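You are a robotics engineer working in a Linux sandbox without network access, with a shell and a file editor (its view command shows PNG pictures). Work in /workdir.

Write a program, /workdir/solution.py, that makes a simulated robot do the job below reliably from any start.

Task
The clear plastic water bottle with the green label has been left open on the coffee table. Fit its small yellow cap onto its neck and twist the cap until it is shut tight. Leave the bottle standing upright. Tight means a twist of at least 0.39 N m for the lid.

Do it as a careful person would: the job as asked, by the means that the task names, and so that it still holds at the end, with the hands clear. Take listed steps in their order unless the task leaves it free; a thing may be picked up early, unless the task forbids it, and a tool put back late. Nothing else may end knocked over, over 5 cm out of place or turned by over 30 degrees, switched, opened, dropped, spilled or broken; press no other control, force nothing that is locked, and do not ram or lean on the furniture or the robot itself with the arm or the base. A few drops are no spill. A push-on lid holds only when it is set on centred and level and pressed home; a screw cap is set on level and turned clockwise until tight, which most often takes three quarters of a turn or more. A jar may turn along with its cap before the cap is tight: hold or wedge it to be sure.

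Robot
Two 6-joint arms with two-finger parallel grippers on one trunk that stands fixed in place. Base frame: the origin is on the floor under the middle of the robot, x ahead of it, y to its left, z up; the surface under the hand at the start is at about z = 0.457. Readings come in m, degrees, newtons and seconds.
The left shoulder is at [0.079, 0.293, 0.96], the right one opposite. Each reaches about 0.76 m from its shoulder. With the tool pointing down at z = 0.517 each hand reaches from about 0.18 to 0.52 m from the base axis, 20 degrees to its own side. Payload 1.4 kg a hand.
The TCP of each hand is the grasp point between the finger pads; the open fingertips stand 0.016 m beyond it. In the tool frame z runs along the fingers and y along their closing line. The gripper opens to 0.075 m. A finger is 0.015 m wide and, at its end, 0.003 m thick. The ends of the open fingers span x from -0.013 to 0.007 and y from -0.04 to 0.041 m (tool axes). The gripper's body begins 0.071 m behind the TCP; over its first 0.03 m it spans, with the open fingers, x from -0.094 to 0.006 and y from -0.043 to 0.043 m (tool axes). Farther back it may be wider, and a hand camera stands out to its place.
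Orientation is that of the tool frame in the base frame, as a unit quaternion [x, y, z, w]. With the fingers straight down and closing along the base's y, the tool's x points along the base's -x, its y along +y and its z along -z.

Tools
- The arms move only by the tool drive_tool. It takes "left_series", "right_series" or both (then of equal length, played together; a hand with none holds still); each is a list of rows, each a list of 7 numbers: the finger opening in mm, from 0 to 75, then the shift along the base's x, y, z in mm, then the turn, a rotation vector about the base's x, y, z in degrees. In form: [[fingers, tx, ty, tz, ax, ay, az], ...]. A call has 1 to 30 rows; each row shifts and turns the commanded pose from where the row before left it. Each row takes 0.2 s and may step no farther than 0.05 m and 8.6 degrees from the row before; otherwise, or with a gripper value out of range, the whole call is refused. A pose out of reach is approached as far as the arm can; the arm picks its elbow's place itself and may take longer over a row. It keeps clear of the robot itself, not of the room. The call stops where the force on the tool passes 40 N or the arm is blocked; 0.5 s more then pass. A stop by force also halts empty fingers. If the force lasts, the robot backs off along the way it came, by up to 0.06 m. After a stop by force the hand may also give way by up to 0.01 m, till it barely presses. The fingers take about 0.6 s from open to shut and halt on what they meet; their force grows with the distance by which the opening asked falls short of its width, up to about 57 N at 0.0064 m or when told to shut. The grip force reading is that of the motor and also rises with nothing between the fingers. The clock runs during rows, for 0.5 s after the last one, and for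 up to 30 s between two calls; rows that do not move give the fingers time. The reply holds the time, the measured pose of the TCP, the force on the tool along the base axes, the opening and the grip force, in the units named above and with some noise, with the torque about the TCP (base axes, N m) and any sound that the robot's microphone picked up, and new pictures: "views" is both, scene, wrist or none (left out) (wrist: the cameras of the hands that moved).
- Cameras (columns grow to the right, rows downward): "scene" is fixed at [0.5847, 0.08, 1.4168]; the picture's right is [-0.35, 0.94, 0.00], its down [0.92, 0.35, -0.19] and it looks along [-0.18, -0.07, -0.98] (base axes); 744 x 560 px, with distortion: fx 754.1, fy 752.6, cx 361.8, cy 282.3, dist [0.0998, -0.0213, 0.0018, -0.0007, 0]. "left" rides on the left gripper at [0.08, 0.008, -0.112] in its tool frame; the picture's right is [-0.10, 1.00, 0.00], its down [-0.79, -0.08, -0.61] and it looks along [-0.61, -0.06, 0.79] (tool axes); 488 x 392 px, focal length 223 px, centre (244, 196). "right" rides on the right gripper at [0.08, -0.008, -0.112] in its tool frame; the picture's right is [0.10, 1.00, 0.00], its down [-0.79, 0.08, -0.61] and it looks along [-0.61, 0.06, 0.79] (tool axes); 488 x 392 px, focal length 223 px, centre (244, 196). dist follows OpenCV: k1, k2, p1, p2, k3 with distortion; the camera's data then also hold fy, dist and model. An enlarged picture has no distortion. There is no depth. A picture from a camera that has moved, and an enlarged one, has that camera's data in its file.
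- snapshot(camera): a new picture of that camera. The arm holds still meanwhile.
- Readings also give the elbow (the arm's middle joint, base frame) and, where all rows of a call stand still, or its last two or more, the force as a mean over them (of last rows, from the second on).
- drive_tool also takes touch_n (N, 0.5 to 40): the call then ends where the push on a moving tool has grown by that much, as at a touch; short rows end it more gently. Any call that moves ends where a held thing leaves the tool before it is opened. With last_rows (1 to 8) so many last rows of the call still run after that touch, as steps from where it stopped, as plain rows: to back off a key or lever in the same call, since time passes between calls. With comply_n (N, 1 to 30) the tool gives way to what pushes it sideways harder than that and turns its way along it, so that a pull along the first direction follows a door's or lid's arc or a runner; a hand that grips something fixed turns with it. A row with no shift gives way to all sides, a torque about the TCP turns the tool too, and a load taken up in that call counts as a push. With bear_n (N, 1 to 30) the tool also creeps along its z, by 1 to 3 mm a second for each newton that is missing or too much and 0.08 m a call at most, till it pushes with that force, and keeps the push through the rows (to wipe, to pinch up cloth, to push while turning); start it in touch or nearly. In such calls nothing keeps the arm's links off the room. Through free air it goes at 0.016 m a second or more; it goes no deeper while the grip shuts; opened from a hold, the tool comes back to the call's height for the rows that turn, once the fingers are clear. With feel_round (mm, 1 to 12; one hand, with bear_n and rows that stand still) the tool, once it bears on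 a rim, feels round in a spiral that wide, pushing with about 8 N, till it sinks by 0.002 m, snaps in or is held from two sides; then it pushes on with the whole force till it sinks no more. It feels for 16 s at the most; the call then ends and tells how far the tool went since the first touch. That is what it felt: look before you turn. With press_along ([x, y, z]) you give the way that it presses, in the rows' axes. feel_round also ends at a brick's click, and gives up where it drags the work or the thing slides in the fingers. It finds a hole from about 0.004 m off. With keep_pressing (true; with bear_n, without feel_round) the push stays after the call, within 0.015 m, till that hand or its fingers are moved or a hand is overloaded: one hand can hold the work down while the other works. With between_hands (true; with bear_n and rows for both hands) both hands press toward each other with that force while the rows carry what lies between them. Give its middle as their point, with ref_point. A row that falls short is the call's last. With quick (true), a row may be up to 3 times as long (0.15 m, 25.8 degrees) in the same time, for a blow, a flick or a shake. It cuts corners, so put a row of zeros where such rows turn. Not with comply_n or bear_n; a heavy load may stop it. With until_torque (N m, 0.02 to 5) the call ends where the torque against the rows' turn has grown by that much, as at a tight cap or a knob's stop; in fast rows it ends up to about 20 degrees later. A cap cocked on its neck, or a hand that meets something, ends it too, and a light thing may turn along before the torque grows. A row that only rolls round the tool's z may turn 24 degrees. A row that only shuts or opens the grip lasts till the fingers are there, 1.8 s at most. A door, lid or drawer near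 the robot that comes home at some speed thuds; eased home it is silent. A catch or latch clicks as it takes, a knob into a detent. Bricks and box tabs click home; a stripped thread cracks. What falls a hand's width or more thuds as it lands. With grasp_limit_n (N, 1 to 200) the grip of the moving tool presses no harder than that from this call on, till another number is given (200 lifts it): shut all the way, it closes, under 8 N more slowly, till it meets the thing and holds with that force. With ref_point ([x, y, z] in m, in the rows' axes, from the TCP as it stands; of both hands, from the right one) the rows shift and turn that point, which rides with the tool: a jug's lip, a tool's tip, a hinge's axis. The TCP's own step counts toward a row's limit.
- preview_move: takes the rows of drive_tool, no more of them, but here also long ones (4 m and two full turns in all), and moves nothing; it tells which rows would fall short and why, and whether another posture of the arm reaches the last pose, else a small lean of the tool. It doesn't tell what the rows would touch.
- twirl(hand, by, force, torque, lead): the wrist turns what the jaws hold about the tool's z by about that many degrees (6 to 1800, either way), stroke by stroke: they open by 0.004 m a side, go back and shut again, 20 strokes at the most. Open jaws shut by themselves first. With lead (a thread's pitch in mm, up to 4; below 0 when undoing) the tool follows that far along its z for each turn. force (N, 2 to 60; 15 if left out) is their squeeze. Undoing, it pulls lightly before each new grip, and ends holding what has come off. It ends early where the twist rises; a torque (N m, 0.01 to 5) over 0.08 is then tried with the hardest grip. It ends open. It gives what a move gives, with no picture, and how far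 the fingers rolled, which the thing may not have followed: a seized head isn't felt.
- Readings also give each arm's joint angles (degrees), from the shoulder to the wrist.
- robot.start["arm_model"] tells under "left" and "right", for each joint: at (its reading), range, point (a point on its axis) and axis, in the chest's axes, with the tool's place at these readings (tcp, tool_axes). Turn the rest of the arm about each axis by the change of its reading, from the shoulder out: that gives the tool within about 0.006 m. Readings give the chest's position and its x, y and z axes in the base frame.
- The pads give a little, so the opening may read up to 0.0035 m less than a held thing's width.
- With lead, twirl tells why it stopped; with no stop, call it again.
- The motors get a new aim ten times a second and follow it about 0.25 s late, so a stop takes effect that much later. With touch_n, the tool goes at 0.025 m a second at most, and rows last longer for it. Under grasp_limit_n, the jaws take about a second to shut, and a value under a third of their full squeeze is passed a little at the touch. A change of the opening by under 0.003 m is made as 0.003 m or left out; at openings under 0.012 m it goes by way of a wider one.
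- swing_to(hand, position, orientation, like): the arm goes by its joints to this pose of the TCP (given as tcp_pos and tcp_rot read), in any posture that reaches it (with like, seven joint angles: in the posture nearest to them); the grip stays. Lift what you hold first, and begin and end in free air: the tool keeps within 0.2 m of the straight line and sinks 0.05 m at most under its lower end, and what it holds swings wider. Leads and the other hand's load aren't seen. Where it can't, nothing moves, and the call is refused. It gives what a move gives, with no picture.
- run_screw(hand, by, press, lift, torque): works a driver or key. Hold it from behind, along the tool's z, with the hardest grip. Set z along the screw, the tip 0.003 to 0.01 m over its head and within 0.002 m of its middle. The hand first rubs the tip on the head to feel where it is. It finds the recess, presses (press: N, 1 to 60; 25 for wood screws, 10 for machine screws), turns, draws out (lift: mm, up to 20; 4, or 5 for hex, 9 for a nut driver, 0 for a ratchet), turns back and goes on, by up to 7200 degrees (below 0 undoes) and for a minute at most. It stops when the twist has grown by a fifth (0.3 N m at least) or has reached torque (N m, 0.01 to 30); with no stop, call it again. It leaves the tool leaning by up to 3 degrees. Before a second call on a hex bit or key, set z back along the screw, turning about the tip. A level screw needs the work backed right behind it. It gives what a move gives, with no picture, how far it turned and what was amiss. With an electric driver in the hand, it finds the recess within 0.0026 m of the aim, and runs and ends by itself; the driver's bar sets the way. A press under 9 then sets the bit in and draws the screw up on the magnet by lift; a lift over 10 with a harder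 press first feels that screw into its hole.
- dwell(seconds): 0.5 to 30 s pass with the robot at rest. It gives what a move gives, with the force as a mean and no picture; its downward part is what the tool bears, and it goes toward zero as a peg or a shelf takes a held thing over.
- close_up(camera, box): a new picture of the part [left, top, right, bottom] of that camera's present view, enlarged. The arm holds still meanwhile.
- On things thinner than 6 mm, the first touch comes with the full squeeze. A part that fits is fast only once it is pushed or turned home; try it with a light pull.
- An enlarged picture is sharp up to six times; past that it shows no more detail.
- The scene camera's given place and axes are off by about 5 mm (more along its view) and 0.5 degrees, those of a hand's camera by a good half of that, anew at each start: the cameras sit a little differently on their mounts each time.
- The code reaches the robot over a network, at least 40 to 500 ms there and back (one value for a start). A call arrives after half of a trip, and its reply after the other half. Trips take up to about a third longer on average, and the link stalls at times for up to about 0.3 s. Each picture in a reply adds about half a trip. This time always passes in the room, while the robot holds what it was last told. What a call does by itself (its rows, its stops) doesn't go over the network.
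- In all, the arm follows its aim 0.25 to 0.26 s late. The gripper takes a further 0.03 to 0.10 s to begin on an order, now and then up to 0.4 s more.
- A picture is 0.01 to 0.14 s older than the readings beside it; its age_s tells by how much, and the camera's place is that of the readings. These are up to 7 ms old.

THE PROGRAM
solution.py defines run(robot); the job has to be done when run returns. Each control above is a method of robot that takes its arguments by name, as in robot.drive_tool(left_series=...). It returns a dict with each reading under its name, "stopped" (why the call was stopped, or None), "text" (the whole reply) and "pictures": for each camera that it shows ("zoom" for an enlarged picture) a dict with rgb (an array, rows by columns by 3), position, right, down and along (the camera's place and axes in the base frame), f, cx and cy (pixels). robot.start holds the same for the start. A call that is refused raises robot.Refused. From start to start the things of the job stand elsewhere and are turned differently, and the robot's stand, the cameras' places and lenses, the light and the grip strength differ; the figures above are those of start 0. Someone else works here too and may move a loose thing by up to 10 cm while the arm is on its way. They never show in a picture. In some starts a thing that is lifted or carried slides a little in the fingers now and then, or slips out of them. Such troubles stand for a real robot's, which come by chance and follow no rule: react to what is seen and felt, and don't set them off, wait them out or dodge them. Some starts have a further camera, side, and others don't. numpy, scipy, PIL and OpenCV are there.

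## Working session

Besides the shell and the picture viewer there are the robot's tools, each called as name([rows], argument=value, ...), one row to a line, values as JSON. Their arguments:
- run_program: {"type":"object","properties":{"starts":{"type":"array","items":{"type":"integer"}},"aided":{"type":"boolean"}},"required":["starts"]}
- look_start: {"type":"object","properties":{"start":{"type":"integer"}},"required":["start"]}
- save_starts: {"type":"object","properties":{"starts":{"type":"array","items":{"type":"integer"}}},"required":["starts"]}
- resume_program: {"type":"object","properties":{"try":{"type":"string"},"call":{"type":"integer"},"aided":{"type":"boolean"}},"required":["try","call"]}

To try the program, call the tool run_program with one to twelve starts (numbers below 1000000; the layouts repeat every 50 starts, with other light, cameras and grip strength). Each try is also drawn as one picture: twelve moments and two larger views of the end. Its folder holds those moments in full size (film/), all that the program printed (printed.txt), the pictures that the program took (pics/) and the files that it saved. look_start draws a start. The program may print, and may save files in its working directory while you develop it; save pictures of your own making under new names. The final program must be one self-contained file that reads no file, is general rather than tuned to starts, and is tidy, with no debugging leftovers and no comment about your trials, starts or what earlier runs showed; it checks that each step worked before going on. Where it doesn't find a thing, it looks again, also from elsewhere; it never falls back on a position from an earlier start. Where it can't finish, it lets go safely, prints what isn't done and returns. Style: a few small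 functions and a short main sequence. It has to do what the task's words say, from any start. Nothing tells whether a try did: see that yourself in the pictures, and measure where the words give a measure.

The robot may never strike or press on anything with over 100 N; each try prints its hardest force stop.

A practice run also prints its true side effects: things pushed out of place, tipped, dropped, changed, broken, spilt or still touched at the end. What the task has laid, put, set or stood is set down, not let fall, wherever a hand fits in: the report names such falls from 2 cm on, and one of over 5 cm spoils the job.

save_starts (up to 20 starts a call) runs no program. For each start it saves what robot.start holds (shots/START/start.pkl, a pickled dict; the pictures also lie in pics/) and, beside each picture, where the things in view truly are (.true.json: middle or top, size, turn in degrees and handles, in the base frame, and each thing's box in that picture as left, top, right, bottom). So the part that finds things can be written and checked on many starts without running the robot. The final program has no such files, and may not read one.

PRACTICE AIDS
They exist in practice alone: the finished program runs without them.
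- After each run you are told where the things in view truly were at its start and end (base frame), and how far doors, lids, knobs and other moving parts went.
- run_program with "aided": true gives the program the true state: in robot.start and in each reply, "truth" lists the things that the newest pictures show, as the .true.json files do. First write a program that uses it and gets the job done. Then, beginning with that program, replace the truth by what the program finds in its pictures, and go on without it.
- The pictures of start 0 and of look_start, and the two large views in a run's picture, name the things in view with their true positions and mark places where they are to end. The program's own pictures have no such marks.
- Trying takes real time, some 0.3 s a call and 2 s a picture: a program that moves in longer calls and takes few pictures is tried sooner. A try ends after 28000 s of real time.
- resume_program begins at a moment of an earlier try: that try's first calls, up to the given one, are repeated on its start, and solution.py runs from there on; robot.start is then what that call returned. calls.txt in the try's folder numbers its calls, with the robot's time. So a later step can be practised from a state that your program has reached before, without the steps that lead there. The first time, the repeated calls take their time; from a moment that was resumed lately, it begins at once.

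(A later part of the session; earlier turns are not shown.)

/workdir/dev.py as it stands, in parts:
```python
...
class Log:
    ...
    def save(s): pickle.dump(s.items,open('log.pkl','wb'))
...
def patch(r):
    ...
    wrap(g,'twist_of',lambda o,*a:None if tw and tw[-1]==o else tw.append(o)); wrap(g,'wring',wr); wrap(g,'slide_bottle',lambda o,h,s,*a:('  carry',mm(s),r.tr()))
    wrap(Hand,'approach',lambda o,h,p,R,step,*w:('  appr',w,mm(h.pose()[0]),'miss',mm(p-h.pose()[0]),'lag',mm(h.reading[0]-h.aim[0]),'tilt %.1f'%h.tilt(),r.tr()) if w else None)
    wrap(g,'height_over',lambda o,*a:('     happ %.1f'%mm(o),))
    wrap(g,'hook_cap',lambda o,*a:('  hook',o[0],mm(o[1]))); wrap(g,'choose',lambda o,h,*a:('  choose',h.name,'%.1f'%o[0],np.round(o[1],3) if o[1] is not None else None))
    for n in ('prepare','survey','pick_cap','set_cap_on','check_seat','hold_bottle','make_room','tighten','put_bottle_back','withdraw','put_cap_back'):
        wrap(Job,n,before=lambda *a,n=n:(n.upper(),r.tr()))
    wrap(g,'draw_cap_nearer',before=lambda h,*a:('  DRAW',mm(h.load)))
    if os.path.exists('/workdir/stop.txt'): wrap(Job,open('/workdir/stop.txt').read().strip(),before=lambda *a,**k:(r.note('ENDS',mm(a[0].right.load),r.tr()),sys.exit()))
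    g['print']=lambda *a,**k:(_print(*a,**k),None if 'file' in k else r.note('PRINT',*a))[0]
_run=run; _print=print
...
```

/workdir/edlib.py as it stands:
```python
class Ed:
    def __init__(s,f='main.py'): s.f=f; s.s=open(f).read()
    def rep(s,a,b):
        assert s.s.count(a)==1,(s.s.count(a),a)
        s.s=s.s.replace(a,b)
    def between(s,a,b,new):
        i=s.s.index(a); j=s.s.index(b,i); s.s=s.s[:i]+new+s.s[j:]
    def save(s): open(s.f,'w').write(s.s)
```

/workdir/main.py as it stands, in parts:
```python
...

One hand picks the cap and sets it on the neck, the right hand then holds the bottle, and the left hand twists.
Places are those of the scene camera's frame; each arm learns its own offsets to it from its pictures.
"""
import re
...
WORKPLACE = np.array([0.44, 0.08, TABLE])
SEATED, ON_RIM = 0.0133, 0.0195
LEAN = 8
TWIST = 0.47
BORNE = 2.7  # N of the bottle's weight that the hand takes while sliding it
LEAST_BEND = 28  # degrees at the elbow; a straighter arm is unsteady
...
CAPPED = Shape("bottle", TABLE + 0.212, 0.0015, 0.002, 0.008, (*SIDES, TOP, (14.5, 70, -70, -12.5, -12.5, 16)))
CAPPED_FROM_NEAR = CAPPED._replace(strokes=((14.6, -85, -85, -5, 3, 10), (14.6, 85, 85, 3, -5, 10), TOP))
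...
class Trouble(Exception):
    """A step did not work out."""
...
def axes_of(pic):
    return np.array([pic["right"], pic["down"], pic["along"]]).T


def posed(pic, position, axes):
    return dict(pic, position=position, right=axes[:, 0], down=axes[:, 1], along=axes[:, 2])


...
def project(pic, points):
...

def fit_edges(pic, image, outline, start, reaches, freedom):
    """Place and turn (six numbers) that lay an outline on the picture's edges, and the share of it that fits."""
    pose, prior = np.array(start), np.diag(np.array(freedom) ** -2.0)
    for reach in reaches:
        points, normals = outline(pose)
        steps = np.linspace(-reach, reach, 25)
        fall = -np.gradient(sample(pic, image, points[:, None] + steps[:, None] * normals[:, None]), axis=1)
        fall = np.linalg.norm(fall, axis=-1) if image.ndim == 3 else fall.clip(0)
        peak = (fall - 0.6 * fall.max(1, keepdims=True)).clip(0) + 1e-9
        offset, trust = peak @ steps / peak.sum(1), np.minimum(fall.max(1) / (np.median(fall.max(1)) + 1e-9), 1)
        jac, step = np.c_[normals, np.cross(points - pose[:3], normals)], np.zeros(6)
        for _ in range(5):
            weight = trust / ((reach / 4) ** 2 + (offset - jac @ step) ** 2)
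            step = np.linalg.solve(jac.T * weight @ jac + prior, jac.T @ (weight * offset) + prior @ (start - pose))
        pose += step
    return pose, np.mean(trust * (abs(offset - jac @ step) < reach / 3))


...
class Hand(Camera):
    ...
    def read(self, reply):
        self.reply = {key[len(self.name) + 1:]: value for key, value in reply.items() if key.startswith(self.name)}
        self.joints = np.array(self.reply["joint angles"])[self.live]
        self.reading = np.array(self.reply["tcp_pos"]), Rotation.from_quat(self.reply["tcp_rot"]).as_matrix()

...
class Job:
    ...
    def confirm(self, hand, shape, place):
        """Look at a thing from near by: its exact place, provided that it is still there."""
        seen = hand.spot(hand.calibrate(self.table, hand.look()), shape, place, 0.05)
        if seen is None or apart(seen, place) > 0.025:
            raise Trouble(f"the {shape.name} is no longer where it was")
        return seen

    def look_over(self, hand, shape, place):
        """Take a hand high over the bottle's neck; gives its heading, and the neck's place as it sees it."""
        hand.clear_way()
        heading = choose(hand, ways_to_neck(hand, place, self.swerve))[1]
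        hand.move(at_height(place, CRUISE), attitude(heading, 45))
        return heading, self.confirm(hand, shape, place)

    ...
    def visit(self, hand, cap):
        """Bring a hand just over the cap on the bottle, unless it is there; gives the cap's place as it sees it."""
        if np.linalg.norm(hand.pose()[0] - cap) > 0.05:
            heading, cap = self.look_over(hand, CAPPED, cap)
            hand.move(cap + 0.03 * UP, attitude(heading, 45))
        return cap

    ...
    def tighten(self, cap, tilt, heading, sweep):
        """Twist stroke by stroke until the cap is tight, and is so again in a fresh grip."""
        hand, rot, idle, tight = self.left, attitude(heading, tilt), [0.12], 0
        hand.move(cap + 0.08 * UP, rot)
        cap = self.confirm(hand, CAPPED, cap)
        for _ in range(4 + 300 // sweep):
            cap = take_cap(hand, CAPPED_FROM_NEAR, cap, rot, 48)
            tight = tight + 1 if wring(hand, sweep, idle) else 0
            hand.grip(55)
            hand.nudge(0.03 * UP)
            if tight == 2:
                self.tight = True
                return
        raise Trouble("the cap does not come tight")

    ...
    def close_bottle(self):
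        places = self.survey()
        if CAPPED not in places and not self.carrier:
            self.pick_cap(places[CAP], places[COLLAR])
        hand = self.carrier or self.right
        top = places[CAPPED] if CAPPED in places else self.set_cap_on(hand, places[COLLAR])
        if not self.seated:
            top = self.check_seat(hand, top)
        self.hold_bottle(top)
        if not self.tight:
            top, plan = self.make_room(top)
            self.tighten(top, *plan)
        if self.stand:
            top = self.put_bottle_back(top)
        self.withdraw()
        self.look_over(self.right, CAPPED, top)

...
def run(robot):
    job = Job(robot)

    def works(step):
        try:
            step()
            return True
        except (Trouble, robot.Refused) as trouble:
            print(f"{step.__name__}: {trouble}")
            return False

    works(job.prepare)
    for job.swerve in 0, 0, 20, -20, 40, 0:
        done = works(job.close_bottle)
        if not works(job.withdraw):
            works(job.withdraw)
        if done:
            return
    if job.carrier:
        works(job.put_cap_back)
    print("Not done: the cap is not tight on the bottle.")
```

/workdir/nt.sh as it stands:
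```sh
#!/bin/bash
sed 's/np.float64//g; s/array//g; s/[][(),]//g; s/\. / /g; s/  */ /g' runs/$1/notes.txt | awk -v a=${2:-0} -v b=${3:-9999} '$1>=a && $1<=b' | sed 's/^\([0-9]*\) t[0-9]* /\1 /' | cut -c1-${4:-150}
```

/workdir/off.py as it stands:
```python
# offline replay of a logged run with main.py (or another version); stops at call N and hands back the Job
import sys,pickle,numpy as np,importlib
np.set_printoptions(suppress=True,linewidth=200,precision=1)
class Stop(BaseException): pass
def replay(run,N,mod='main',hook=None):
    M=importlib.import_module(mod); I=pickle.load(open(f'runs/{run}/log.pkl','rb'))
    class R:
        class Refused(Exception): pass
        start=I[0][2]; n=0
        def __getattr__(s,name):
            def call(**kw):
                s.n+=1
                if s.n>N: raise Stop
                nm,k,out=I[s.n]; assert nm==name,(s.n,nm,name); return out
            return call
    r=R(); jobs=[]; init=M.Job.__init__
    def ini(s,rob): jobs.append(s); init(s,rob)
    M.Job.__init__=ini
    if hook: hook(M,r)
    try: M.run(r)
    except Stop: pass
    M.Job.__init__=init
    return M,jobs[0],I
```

```bash
cd /workdir; python3 sm.py 036 500; ./nt.sh 036_start113 40 62 170 | grep -v "fingers \|grain\|happ" | head -20; ls runs/036_start113/film
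```

```text
113: [t233 398 132 667 t0 t0 turned 261] SU4 PI17 SE28 STOP31:stopped in row 9 (right hand): the held thing left the tool; T:['heard: thud']@31 !31 stopped in row 9 (right hand): the held thing left! WI31 SU33 PI40 c(15.9 107 45) SE50 hT CH75 HO76 MA87 TI88 WF13:.07/.10 WT12:.57/.68 WT2:.50/.67 WI140 WI150
40 measure cap ok 410.4 80.4 448.6 d 1.9 2.9 -14.9 lean -0 -0 q0.78 l1.00 | lid 406 71 463 y-151 t0 bot 391 120 563 y-134 t0
40 PICK_CAP | lid 406 71 463 y-151 t0 bot 391 120 563 y-134 t0
41 choose right 15.9 107.4 45 
45 measure cap ok 400.4 89.3 453.2 d -3.6 10.4 -10.3 lean -0 0 q0.69 l0.97 | lid 406 71 463 y-151 t0 bot 391 120 563 y-134 t0
46 settle right 401.6 89.9 479.9 miss -1 -1 -1 sag -0 0.2 -0.4 0.4 -0 -0.1
47 measure cap ok 399.8 92.1 456.2 d -0.6 2.8 3 lean -0 0 q0.77 l0.99 | lid 406 71 463 y-151 t0 bot 391 120 563 y-134 t0
48 settle right 400.1 91 459.3 miss 0 1 0 sag 0.2 0.2 -0.5 0.4 0.2 0.2
49 grip 0 20 right 400.1 91.4 459.2 lag 4.8 1.6 5.1 F -1.5 -1.9 2.4 w 0.0306 17.6
50 nudge 4.5 -14.3 30 right 392.1 70.9 475.6 lag -7.8 -4.2 -8.3 F 2.7 3.3 -3.7 w 0.0306 17.1
50 SET_CAP_ON | lid 394 53 479 y-150 t3 bot 391 120 563 y-134 t0
51 nudge 0 0 271.4 right 398.2 73.4 745.8 lag -3 -2.8 -9.7 F 0.1 -0.4 -2.2 w 0.0306 17.0
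52 choose right 0.0 52.306
55 measure bottle ok 390.5 140.8 649.3 d 4.5 8.4 -7.7 lean 0 -0 q0.76 l0.89 | lid 391 103 747 y155 t3 bot 391 120 563 y-134 t0
58 rel -2.8 -2.2 37.8 L 1.0 -3.0 T -4.6 -2.2 37.0 t5/0 N 0.4 0.5 0.8 lag 0.5 ld 1.5 0.0 2.7 q 78 80
61 rel -0.1 -1.7 40.7 L -0.1 -7.1 T -1.6 -1.2 40.0 t10/0 N 0.5 0.3 0.3 lag 3.0 ld 1.3 0.1 3.0 q 78 80
00_0s.png
01_19s.png
02_37s.png
03_52s.png
04_75s.png
05_96s.png
06_112s.png
07_134s.png
08_157s.png
09_179s.png
10_212s.png
11_233s.png
```

View /workdir/runs/036_start113/film.png

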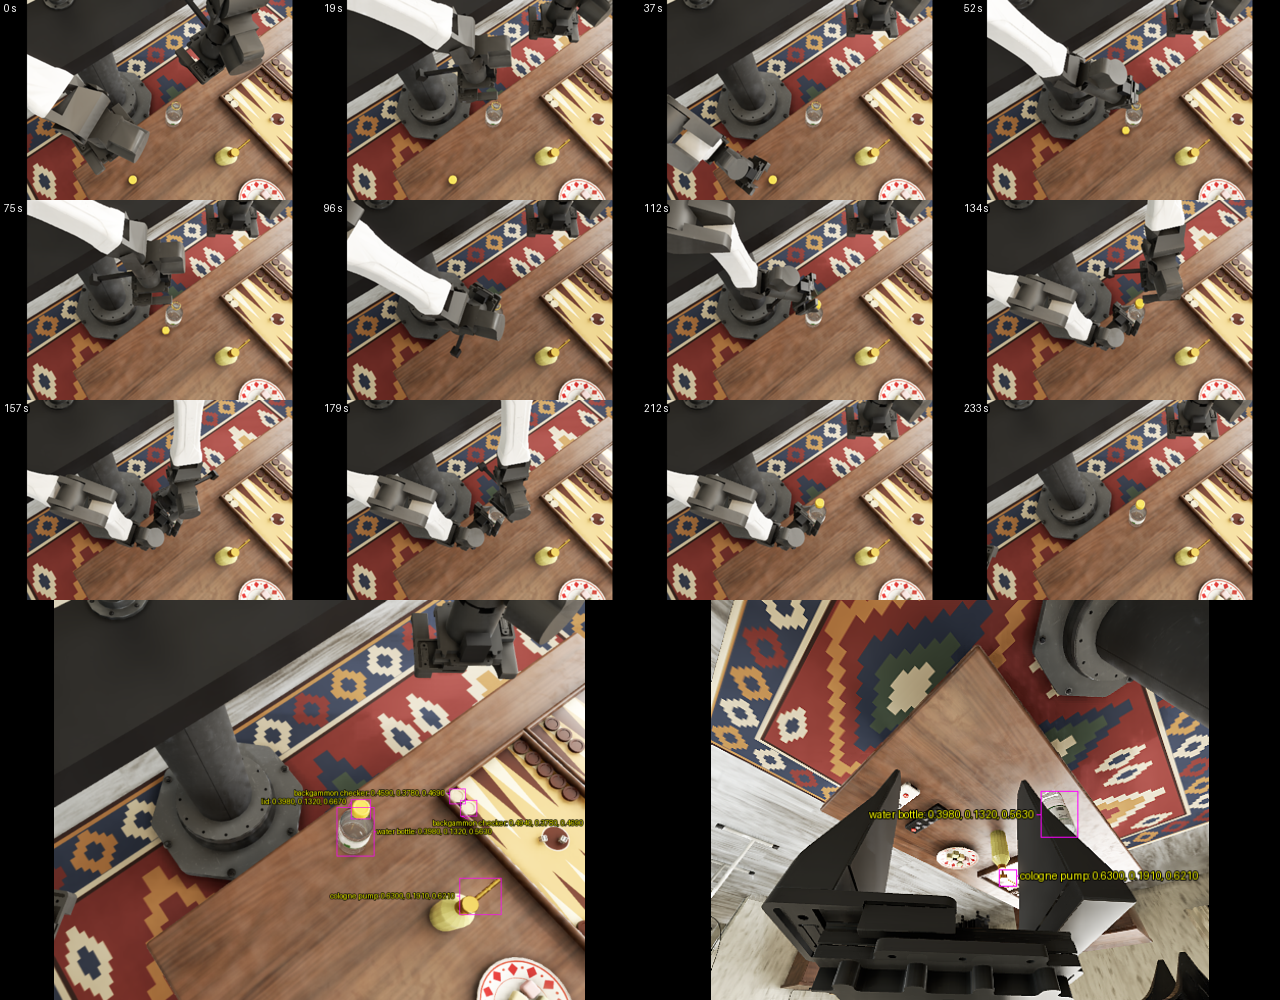

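```bash
cd /workdir; cat > qs.py <<'E'
import sys,glob,re,numpy as np,collections
D=collections.defaultdict(list)
for d in sorted(sum([glob.glob(f'runs/{a}_start*') for a in sys.argv[1:]],[])):
    try: L=open(d+'/notes.txt').read().split('\n')
    except: continue
    step='';k=0
    for l in L:
        w=l.split()
        if len(w)<3: continue
        if w[2].isupper() and w[2] not in('PRINT','TEXT','STOP','DRAW'): step=w[2];k=0
        if w[2]=='measure':
            m=re.search(r'q(\d\.\d+) l(-?\d\.\d+)',l); k+=1
            D[step,w[3],min(k,2) if step!='SURVEY' else 0].append((float(m[1]),float(m[2]),w[4],d[5:]+':'+w[0]))
for k,v in D.items():
    v.sort(); print(k,len(v),'q pct',np.percentile([x[0] for x in v],[5,25,50]).round(2),'lmin',min(x[1] for x in v),[(x[0],x[1],x[2][0],x[3]) for x in v[:3]])
E
python3 qs.py 027 031 032 033 035 036
```

```text
('SURVEY', 'bottle', 0) 97 q pct [0.58 0.66 0.78] lmin 0.27 [(0.36, 0.27, 'F', '033_start120:89'), (0.55, 0.94, 'o', '033_start113:6'), (0.55, 0.94, 'o', '036_start113:6')]
('SURVEY', 'cap', 0) 119 q pct [0.25 0.58 0.81] lmin 0.27 [(0.19, 0.64, 'F', '033_start125:8'), (0.22, 0.62, 'F', '033_start100:195'), (0.24, 0.62, 'F', '033_start100:226')]
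('PICK_CAP', 'cap', 1) 34 q pct [0.67 0.7  0.72] lmin 0.85 [(0.66, 0.86, 'o', '027_start76:16'), (0.66, 0.87, 'o', '033_start125:23'), (0.68, 0.89, 'o', '031_start106:16')]
('PICK_CAP', 'cap', 2) 35 q pct [0.59 0.66 0.69] lmin 0.78 [(0.32, 0.78, 'F', '027_start53:77'), (0.58, 0.92, 'o', '035_start113:25'), (0.59, 0.9, 'o', '027_start78:29')]
('SET_CAP_ON', 'bottle', 1) 24 q pct [0.75 0.78 0.81] lmin 0.64 [(0.75, 0.69, 'o', '033_start129:26'), (0.75, 0.87, 'o', '033_start105:26'), (0.76, 0.89, 'o', '036_start113:55')]
('HOLD_BOTTLE', 'bottle', 1) 29 q pct [0.6  0.68 0.74] lmin 0.81 [(0.47, 1.0, 'F', '033_start100:98'), (0.6, 0.96, 'o', '027_start67:47'), (0.6, 1.0, 'o', '033_start120:99')]
('TIGHTEN', 'bottle', 1) 25 q pct [0.66 0.7  0.73] lmin 0.94 [(0.64, 0.99, 'o', '036_start113:91'), (0.66, 0.96, 'o', '035_start120:77'), (0.66, 0.97, 'o', '033_start100:130')]
('TIGHTEN', 'bottle', 2) 73 q pct [0.71 0.79 0.82] lmin 0.93 [(0.68, 1.0, 'o', '033_start112:70'), (0.7, 1.0, 'o', '036_start113:114'), (0.71, 0.99, 'o', '035_start113:65')]
('WITHDRAW', 'bottle', 1) 24 q pct [0.65 0.73 0.76] lmin 0.8 [(0.53, 0.97, 'o', '033_start112:128'), (0.64, 0.81, 'o', '035_start113:126'), (0.7, 0.81, 'o', '036_start113:150')]
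('HOLD_BOTTLE', 'bottle', 2) 5 q pct [0.34 0.58 0.74] lmin 0.35 [(0.28, 0.35, 'F', '033_start100:99'), (0.58, 0.92, 'o', '033_start100:120'), (0.74, 0.98, 'o', '033_start100:245')]
```

```bash
cd /workdir; cat > t10.py <<'E'
from off import *
import cv2
tiles=[]
def hook(M,r):
    f=M.fit_edges
    def fe(pic,image,outline,*a):
        pose,share=f(pic,image,outline,*a)
        if r.n==want:
            im=np.ascontiguousarray(pic['rgb'][...,::-1]).astype(np.uint8).copy(); pts=M.project(pic,outline(pose)[0])
            for p in pts: cv2.circle(im,(int(p[0]),int(p[1])),1,(0,0,255),-1)
            cv2.putText(im,'%s %.2f'%(run,share),(5,15),0,.5,(255,255,255)); tiles.append(im)
        return pose,share
    M.fit_edges=fe; global undo; undo=lambda:setattr(M,'fit_edges',f)
for run,want in (('033_start100',98),('033_start112',128),('033_start120',99)):
    replay(run,want,'main_v8',hook); undo()
cv2.imwrite('m.png',np.hstack(tiles))
E
python3 t10.py
```

```text
close_bottle: stopped in row 17 (right hand): the arm was blocked; the commanded pose is now the measured one
close_bottle: the bottle is no longer where it was
```

View /workdir/m.png

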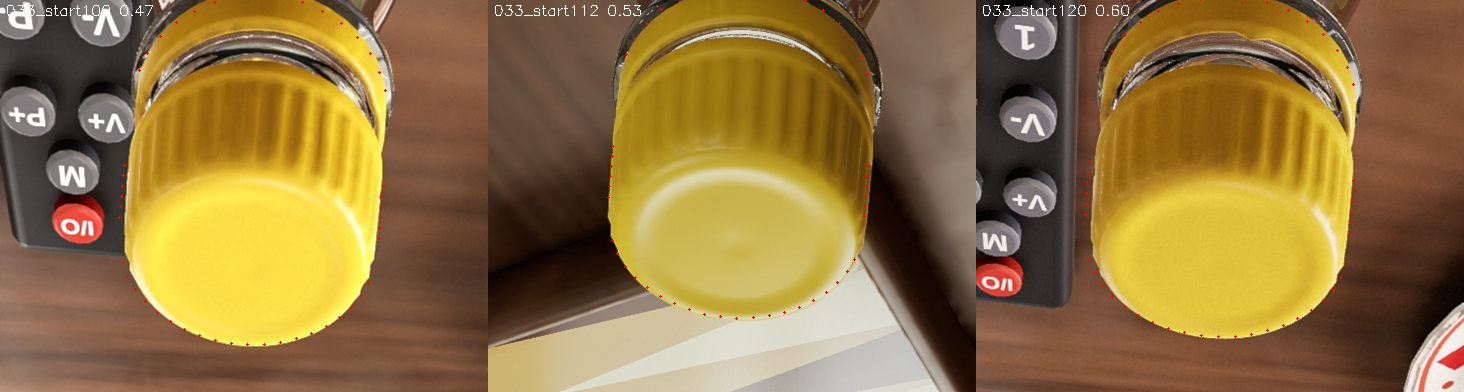

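```bash
cd /workdir; cat > t10.py <<'E'
from off import *
import glob
res=[]
def hook(M,r):
    f=M.measure; fe=M.fit_edges; last={}
    def fe2(*a):
        o=fe(*a); last['q']=o[1]; last['p']=o[0]; return o
    def m(pic,shape,guess,*a):
        if shape is M.CAPPED and np.linalg.norm(guess-pic['position'])<.25:
            o2=f(pic,M.CAPPED_FROM_NEAR,guess); l2=dict(last); o=f(pic,shape,guess)
            res.append((last['q'],l2['q'],o2 is not None,*((l2['p']-last['p'])[:3]@M.axes_of(pic)*1000),np.linalg.norm(guess-pic['position'])*1000)); return o
        return f(pic,shape,guess,*a)
    M.measure=m; M.fit_edges=fe2; global undo; undo=lambda:(setattr(M,'measure',f),setattr(M,'fit_edges',fe))
for d in sorted(glob.glob('runs/033_start1[012]*')):
    try: replay(d[5:],999,'main_v8',hook)
    except Exception as e: print(d,repr(e)[:50])
    undo()
np.set_printoptions(precision=2); R=np.array(res); print(len(R)); print(np.percentile(R,[0,10,50,90,100],axis=0))
E
python3 t10.py 2>&1 | grep -v close_bottle
```

```text
Not done: the cap is not tight on the bottle.
Not done: the cap is not tight on the bottle.
27
[[  0.28   0.65   1.    -1.96  -2.49 -30.89 164.73]
 [  0.57   0.74   1.    -0.25  -1.15  -2.33 175.52]
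 [  0.73   0.84   1.    -0.06  -0.23   0.67 185.63]
 [  0.85   0.9    1.     0.06   0.98   3.81 215.78]
 [  0.89   0.96   1.     0.4    8.68   5.48 219.37]]
```

```bash
cd /workdir; cat > e.py <<'E'
from edlib import Ed
e=Ed()
e.rep("heading, cap = self.look_over(hand, CAPPED, cap)","heading, cap = self.look_over(hand, CAPPED_FROM_NEAR, cap)")
e.rep("cap = self.confirm(hand, CAPPED, cap)","cap = self.confirm(hand, CAPPED_FROM_NEAR, cap)")
e.rep("self.look_over(self.right, CAPPED, top)","self.look_over(self.right, CAPPED_FROM_NEAR, top)")
e.rep('''One hand picks the cap and sets it on the neck, the right hand then holds the bottle, and the left hand twists.
''','''One hand picks the cap and sets it on the neck, the right hand then holds the bottle, and the left hand twists.
A bottle that stands too near or too far for that is slid to a better spot, and back again once it is shut.
''')
e.rep('''    for job.swerve in 0, 0, 20, -20, 40, 0:
''','''    for swerve in SWERVES:
        job.swerve = swerve
''')
e.rep('''    print("Not done: the cap is not tight on the bottle.")
''','''    print("Not done:", "the shut bottle is not seen standing in its place." if job.tight else "the cap is not on tight.")
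''')
e.rep("SEATED, ON_RIM = 0.0133, 0.0195\nLEAN = 8\nTWIST = 0.47\n","""SWERVES = 0, 0, 20, -20, 0, 40, -40, 0  # degrees by which each attempt varies the hands' headings
SEATED, ON_RIM = 0.0133, 0.0195  # heights of the cap's centre over the collar's
LEAN = 8  # degrees by which the cap's near edge hangs low as it is set on
TWIST = 0.47  # N m, with a margin over what counts as tight
""")
e.save()
d=Ed('dev.py')
d.rep("    g['print']=","""    flags=open('/workdir/flags.txt').read().split() if os.path.exists('/workdir/flags.txt') else []
    if 'left' in flags:
        wp=g['ways_to_pick']; g['ways_to_pick']=lambda h,*a:wp(h,*a) if h.name=='left' else []
    if 'nohook' in flags:
        def no(*a): raise Trouble('forced')
        g['hook_cap']=no; g['SWERVES']=(0,40)
    g['print']=""")
d.save()
E
python3 e.py; cat main.py dev.py > solution.py; echo left > flags.txt; awk 'length>120' main.py | wc -l; awk 'length>120 {print FILENAME":"FNR": "length}' main.py | tr '\n' ' '
```

```text
10
main.py:43: 126 main.py:211: 121 main.py:258: 123 main.py:390: 131 main.py:391: 137 main.py:441: 121 main.py:523: 124 main.py:530: 124 main.py:550: 123 main.py:903: 121 
```

run_program(starts=[175,69], aided=true)

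```text
start 175: the program ran to its end; ended at 238 s after 153 calls; force stops 0; side effects: none; picture: runs/037_start175/film.png
truly, at the start (base frame, m): water bottle middle [0.269, 0.069, 0.563], turned -127.0 degrees; cologne pump middle [0.381, 0.369, 0.621], slid to -0.0 (shut 0.0, open 0.014); lemon cologne bottle middle [0.389, 0.361, 0.526], turned -135.0 degrees; television remote channel three key middle [0.588, 0.238, 0.477], slid to -0.0 (shut 0.0, open 0.003); television remote channel one key middle [0.605, 0.255, 0.477], slid to -0.0 (shut 0.0, open 0.003); television remote channel four key middle [0.605, 0.221, 0.477], slid to -0.0 (shut 0.0, open 0.003); television remote channel two key middle [0.622, 0.238, 0.477], slid to -0.0 (shut 0.0, open 0.003); television remote softer key middle [0.626, 0.276, 0.477], slid to -0.0 (shut 0.0, open 0.003)
truly, at the end (base frame, m): water bottle middle [0.296, 0.059, 0.563], turned -158.0 degrees; cologne pump middle [0.381, 0.369, 0.621], slid to -0.0 (shut 0.0, open 0.014); lid middle [0.296, 0.059, 0.667], turned -103.0 degrees; lemon cologne bottle middle [0.389, 0.361, 0.526], turned -135.0 degrees; backgammon checker middle [0.153, 0.405, 0.469], turned -135.0 degrees; turkish delight middle [0.519, 0.491, 0.478], turned -119.0 degrees; turkish delight middle [0.498, 0.512, 0.478], turned -135.0 degrees; turkish delight middle [0.54, 0.47, 0.478], turned -103.0 degrees
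truly, parts that move: cologne pump slides from 0 (shut) to 14 (open) mm: -0 at the start, -0 to -0 on the way, -0 at the end; television remote channel three key slides from 0 (shut) to 3 (open) mm: -0 at the start, -0 to -0 on the way, -0 at the end; television remote channel one key slides from 0 (shut) to 3 (open) mm: -0 at the start, -0 to -0 on the way, -0 at the end; television remote channel four key slides from 0 (shut) to 3 (open) mm: -0 at the start, -0 to -0 on the way, -0 at the end; television remote channel two key slides from 0 (shut) to 3 (open) mm: -0 at the start, -0 to -0 on the way, -0 at the end; television remote softer key slides from 0 (shut) to 3 (open) mm: -0 at the start, -0 to -0 on the way, -0 at the end; air conditioner remote power key slides from 0 (shut) to 3 (open) mm: -0 at the start, -0 to -0 on the way, -0 at the end; air conditioner remote warmer key slides from 0 (shut) to 3 (open) mm: -0 at the start, -0 to -0 on the way, -0 at the end

start 69: the program ran to its end; ended at 329 s after 209 calls; force stops 0; side effects: none; picture: runs/037_start69/film.png
truly, at the start (base frame, m): water bottle middle [0.364, -0.035, 0.563], turned -125.0 degrees; cologne pump middle [0.345, 0.263, 0.621], slid to -0.0 (shut 0.0, open 0.014); lid middle [0.481, -0.085, 0.463], turned -135.0 degrees; lemon cologne bottle middle [0.354, 0.255, 0.526], turned -135.0 degrees
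truly, at the end (base frame, m): water bottle middle [0.376, -0.031, 0.563], turned -131.0 degrees; cologne pump middle [0.345, 0.263, 0.621], slid to -0.0 (shut 0.0, open 0.014); lemon cologne bottle middle [0.354, 0.255, 0.526], turned -135.0 degrees; lid middle [0.376, -0.031, 0.667], turned -23.0 degrees; turkish delight middle [0.462, 0.406, 0.478], turned -135.0 degrees; turkish delight middle [0.484, 0.385, 0.478], turned -119.0 degrees; turkish delight middle [0.505, 0.363, 0.478], turned -103.0 degrees; turkish delight middle [0.485, 0.429, 0.478], turned -127.0 degrees; turkish delight middle [0.506, 0.407, 0.478], turned -111.0 degrees; meze plate middle [0.495, 0.396, 0.47], turned -135.0 degrees; turkish delight middle [0.528, 0.386, 0.478], turned -96.0 degrees; backgammon checker middle [0.338, 0.519, 0.469], turned -135.0 degrees; backgammon checker middle [0.363, 0.544, 0.469], turned -135.0 degrees; backgammon checker middle [0.118, 0.299, 0.469], turned -135.0 degrees
truly, parts that move: cologne pump slides from 0 (shut) to 14 (open) mm: -0 at the start, -0 to -0 on the way, -0 at the end; television remote channel three key slides from 0 (shut) to 3 (open) mm: -0 at the start, -0 to -0 on the way, -0 at the end; television remote channel four key slides from 0 (shut) to 3 (open) mm: -0 at the start, -0 to -0 on the way, -0 at the end; television remote channel one key slides from 0 (shut) to 3 (open) mm: -0 at the start, -0 to -0 on the way, -0 at the end; handset drawer slides from 0 (shut) to 208 (open) mm: 0 at the start, 0 to 0 on the way, 0 at the end; television remote channel two key slides from 0 (shut) to 3 (open) mm: -0 at the start, -0 to -0 on the way, -0 at the end; air conditioner remote power key slides from 0 (shut) to 3 (open) mm: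 -0 at the start, -0 to -0 on the way, -0 at the end; television remote last channel key slides from 0 (shut) to 3 (open) mm: -0 at the start, -0 to -0 on the way, -0 at the end
close_bottle: the bottle is no longer where it was
close_bottle: the bottle is no longer where it was
```

```bash
cd /workdir; ls; cat flags.txt; python3 sm.py 037 400; ls runs | tail -20
```

```text
align.py
bk.py
core.py
creep.py
dev.py
devlib.py
e.py
ed1.py
ed2.py
ed3.py
edlib.py
exp.py
exp1.py
exp2.py
exp_phys.py
fitm.py
fitq.py
flags.txt
grab.py
hj.py
hk.py
jj.py
jl.py
kin.py
lag.py
lagm.pkl
lagm.py
lagn.py
lago.py
lagp.py
lagq.py
lay.py
m.png
m0.png
m1.png
m2.png
main.py
main_v1.py
main_v2.py
main_v3.py
main_v4.py
main_v5.py
main_v6.py
main_v7.py
main_v8.py
mont.py
nt.sh
off.py
ov.py
pics
pl.py
qs.py
rc.py
rd.py
replay.txt
runs
scenes.pkl
shots
sm.py
solution.py
start0
survey.py
t1.py
t10.py
t2.py
t3.py
t4.py
t5.py
t6.py
t7.py
t8.py
t9.py
tl.py
tw.sh
v1.py
v10.py
v11.py
v2.py
v3.py
v4.py
v5.py
v6.py
v7.py
v8.py
v9.py
vis.py
left
69: [t328 376 -31 667 t0 t0 turned 265] SU4 PI16 c(inf) c(35.1 -73.1 48) SE32 hT CH58 HO59 !65 the bottle is no longer where it was! WI65 SU66 HO85 !90 the bottle is no longer where it was! WI90 SU91 HO110 MA128 c(92.5 20 -8.5 110) CARRY TI140 WF12:.10/.15 WT13:.63/.66 WT3:.63/.66 PU194 CARRY WI199 WI207
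175: [t238 296 59 667 t0 t0 turned 264] SU4 T:would meet the robot's body 0.004@8 PI11 c(inf) SE22 c(3 -80.9) hT CH46 HO47 c(3 91.7) MA70 c(275 0 48.5 130) CARRY TI81 WF13:.13/.12 WT12:.54/.67 WT2:.62/.72 PU136 CARRY WI141 WI151
033_start100
033_start103
033_start105
033_start112
033_start113
033_start114
033_start117
033_start120
033_start125
033_start127
033_start128
033_start129
034_start100
035_start100
035_start103
035_start113
035_start120
036_start113
037_start175
037_start69
```

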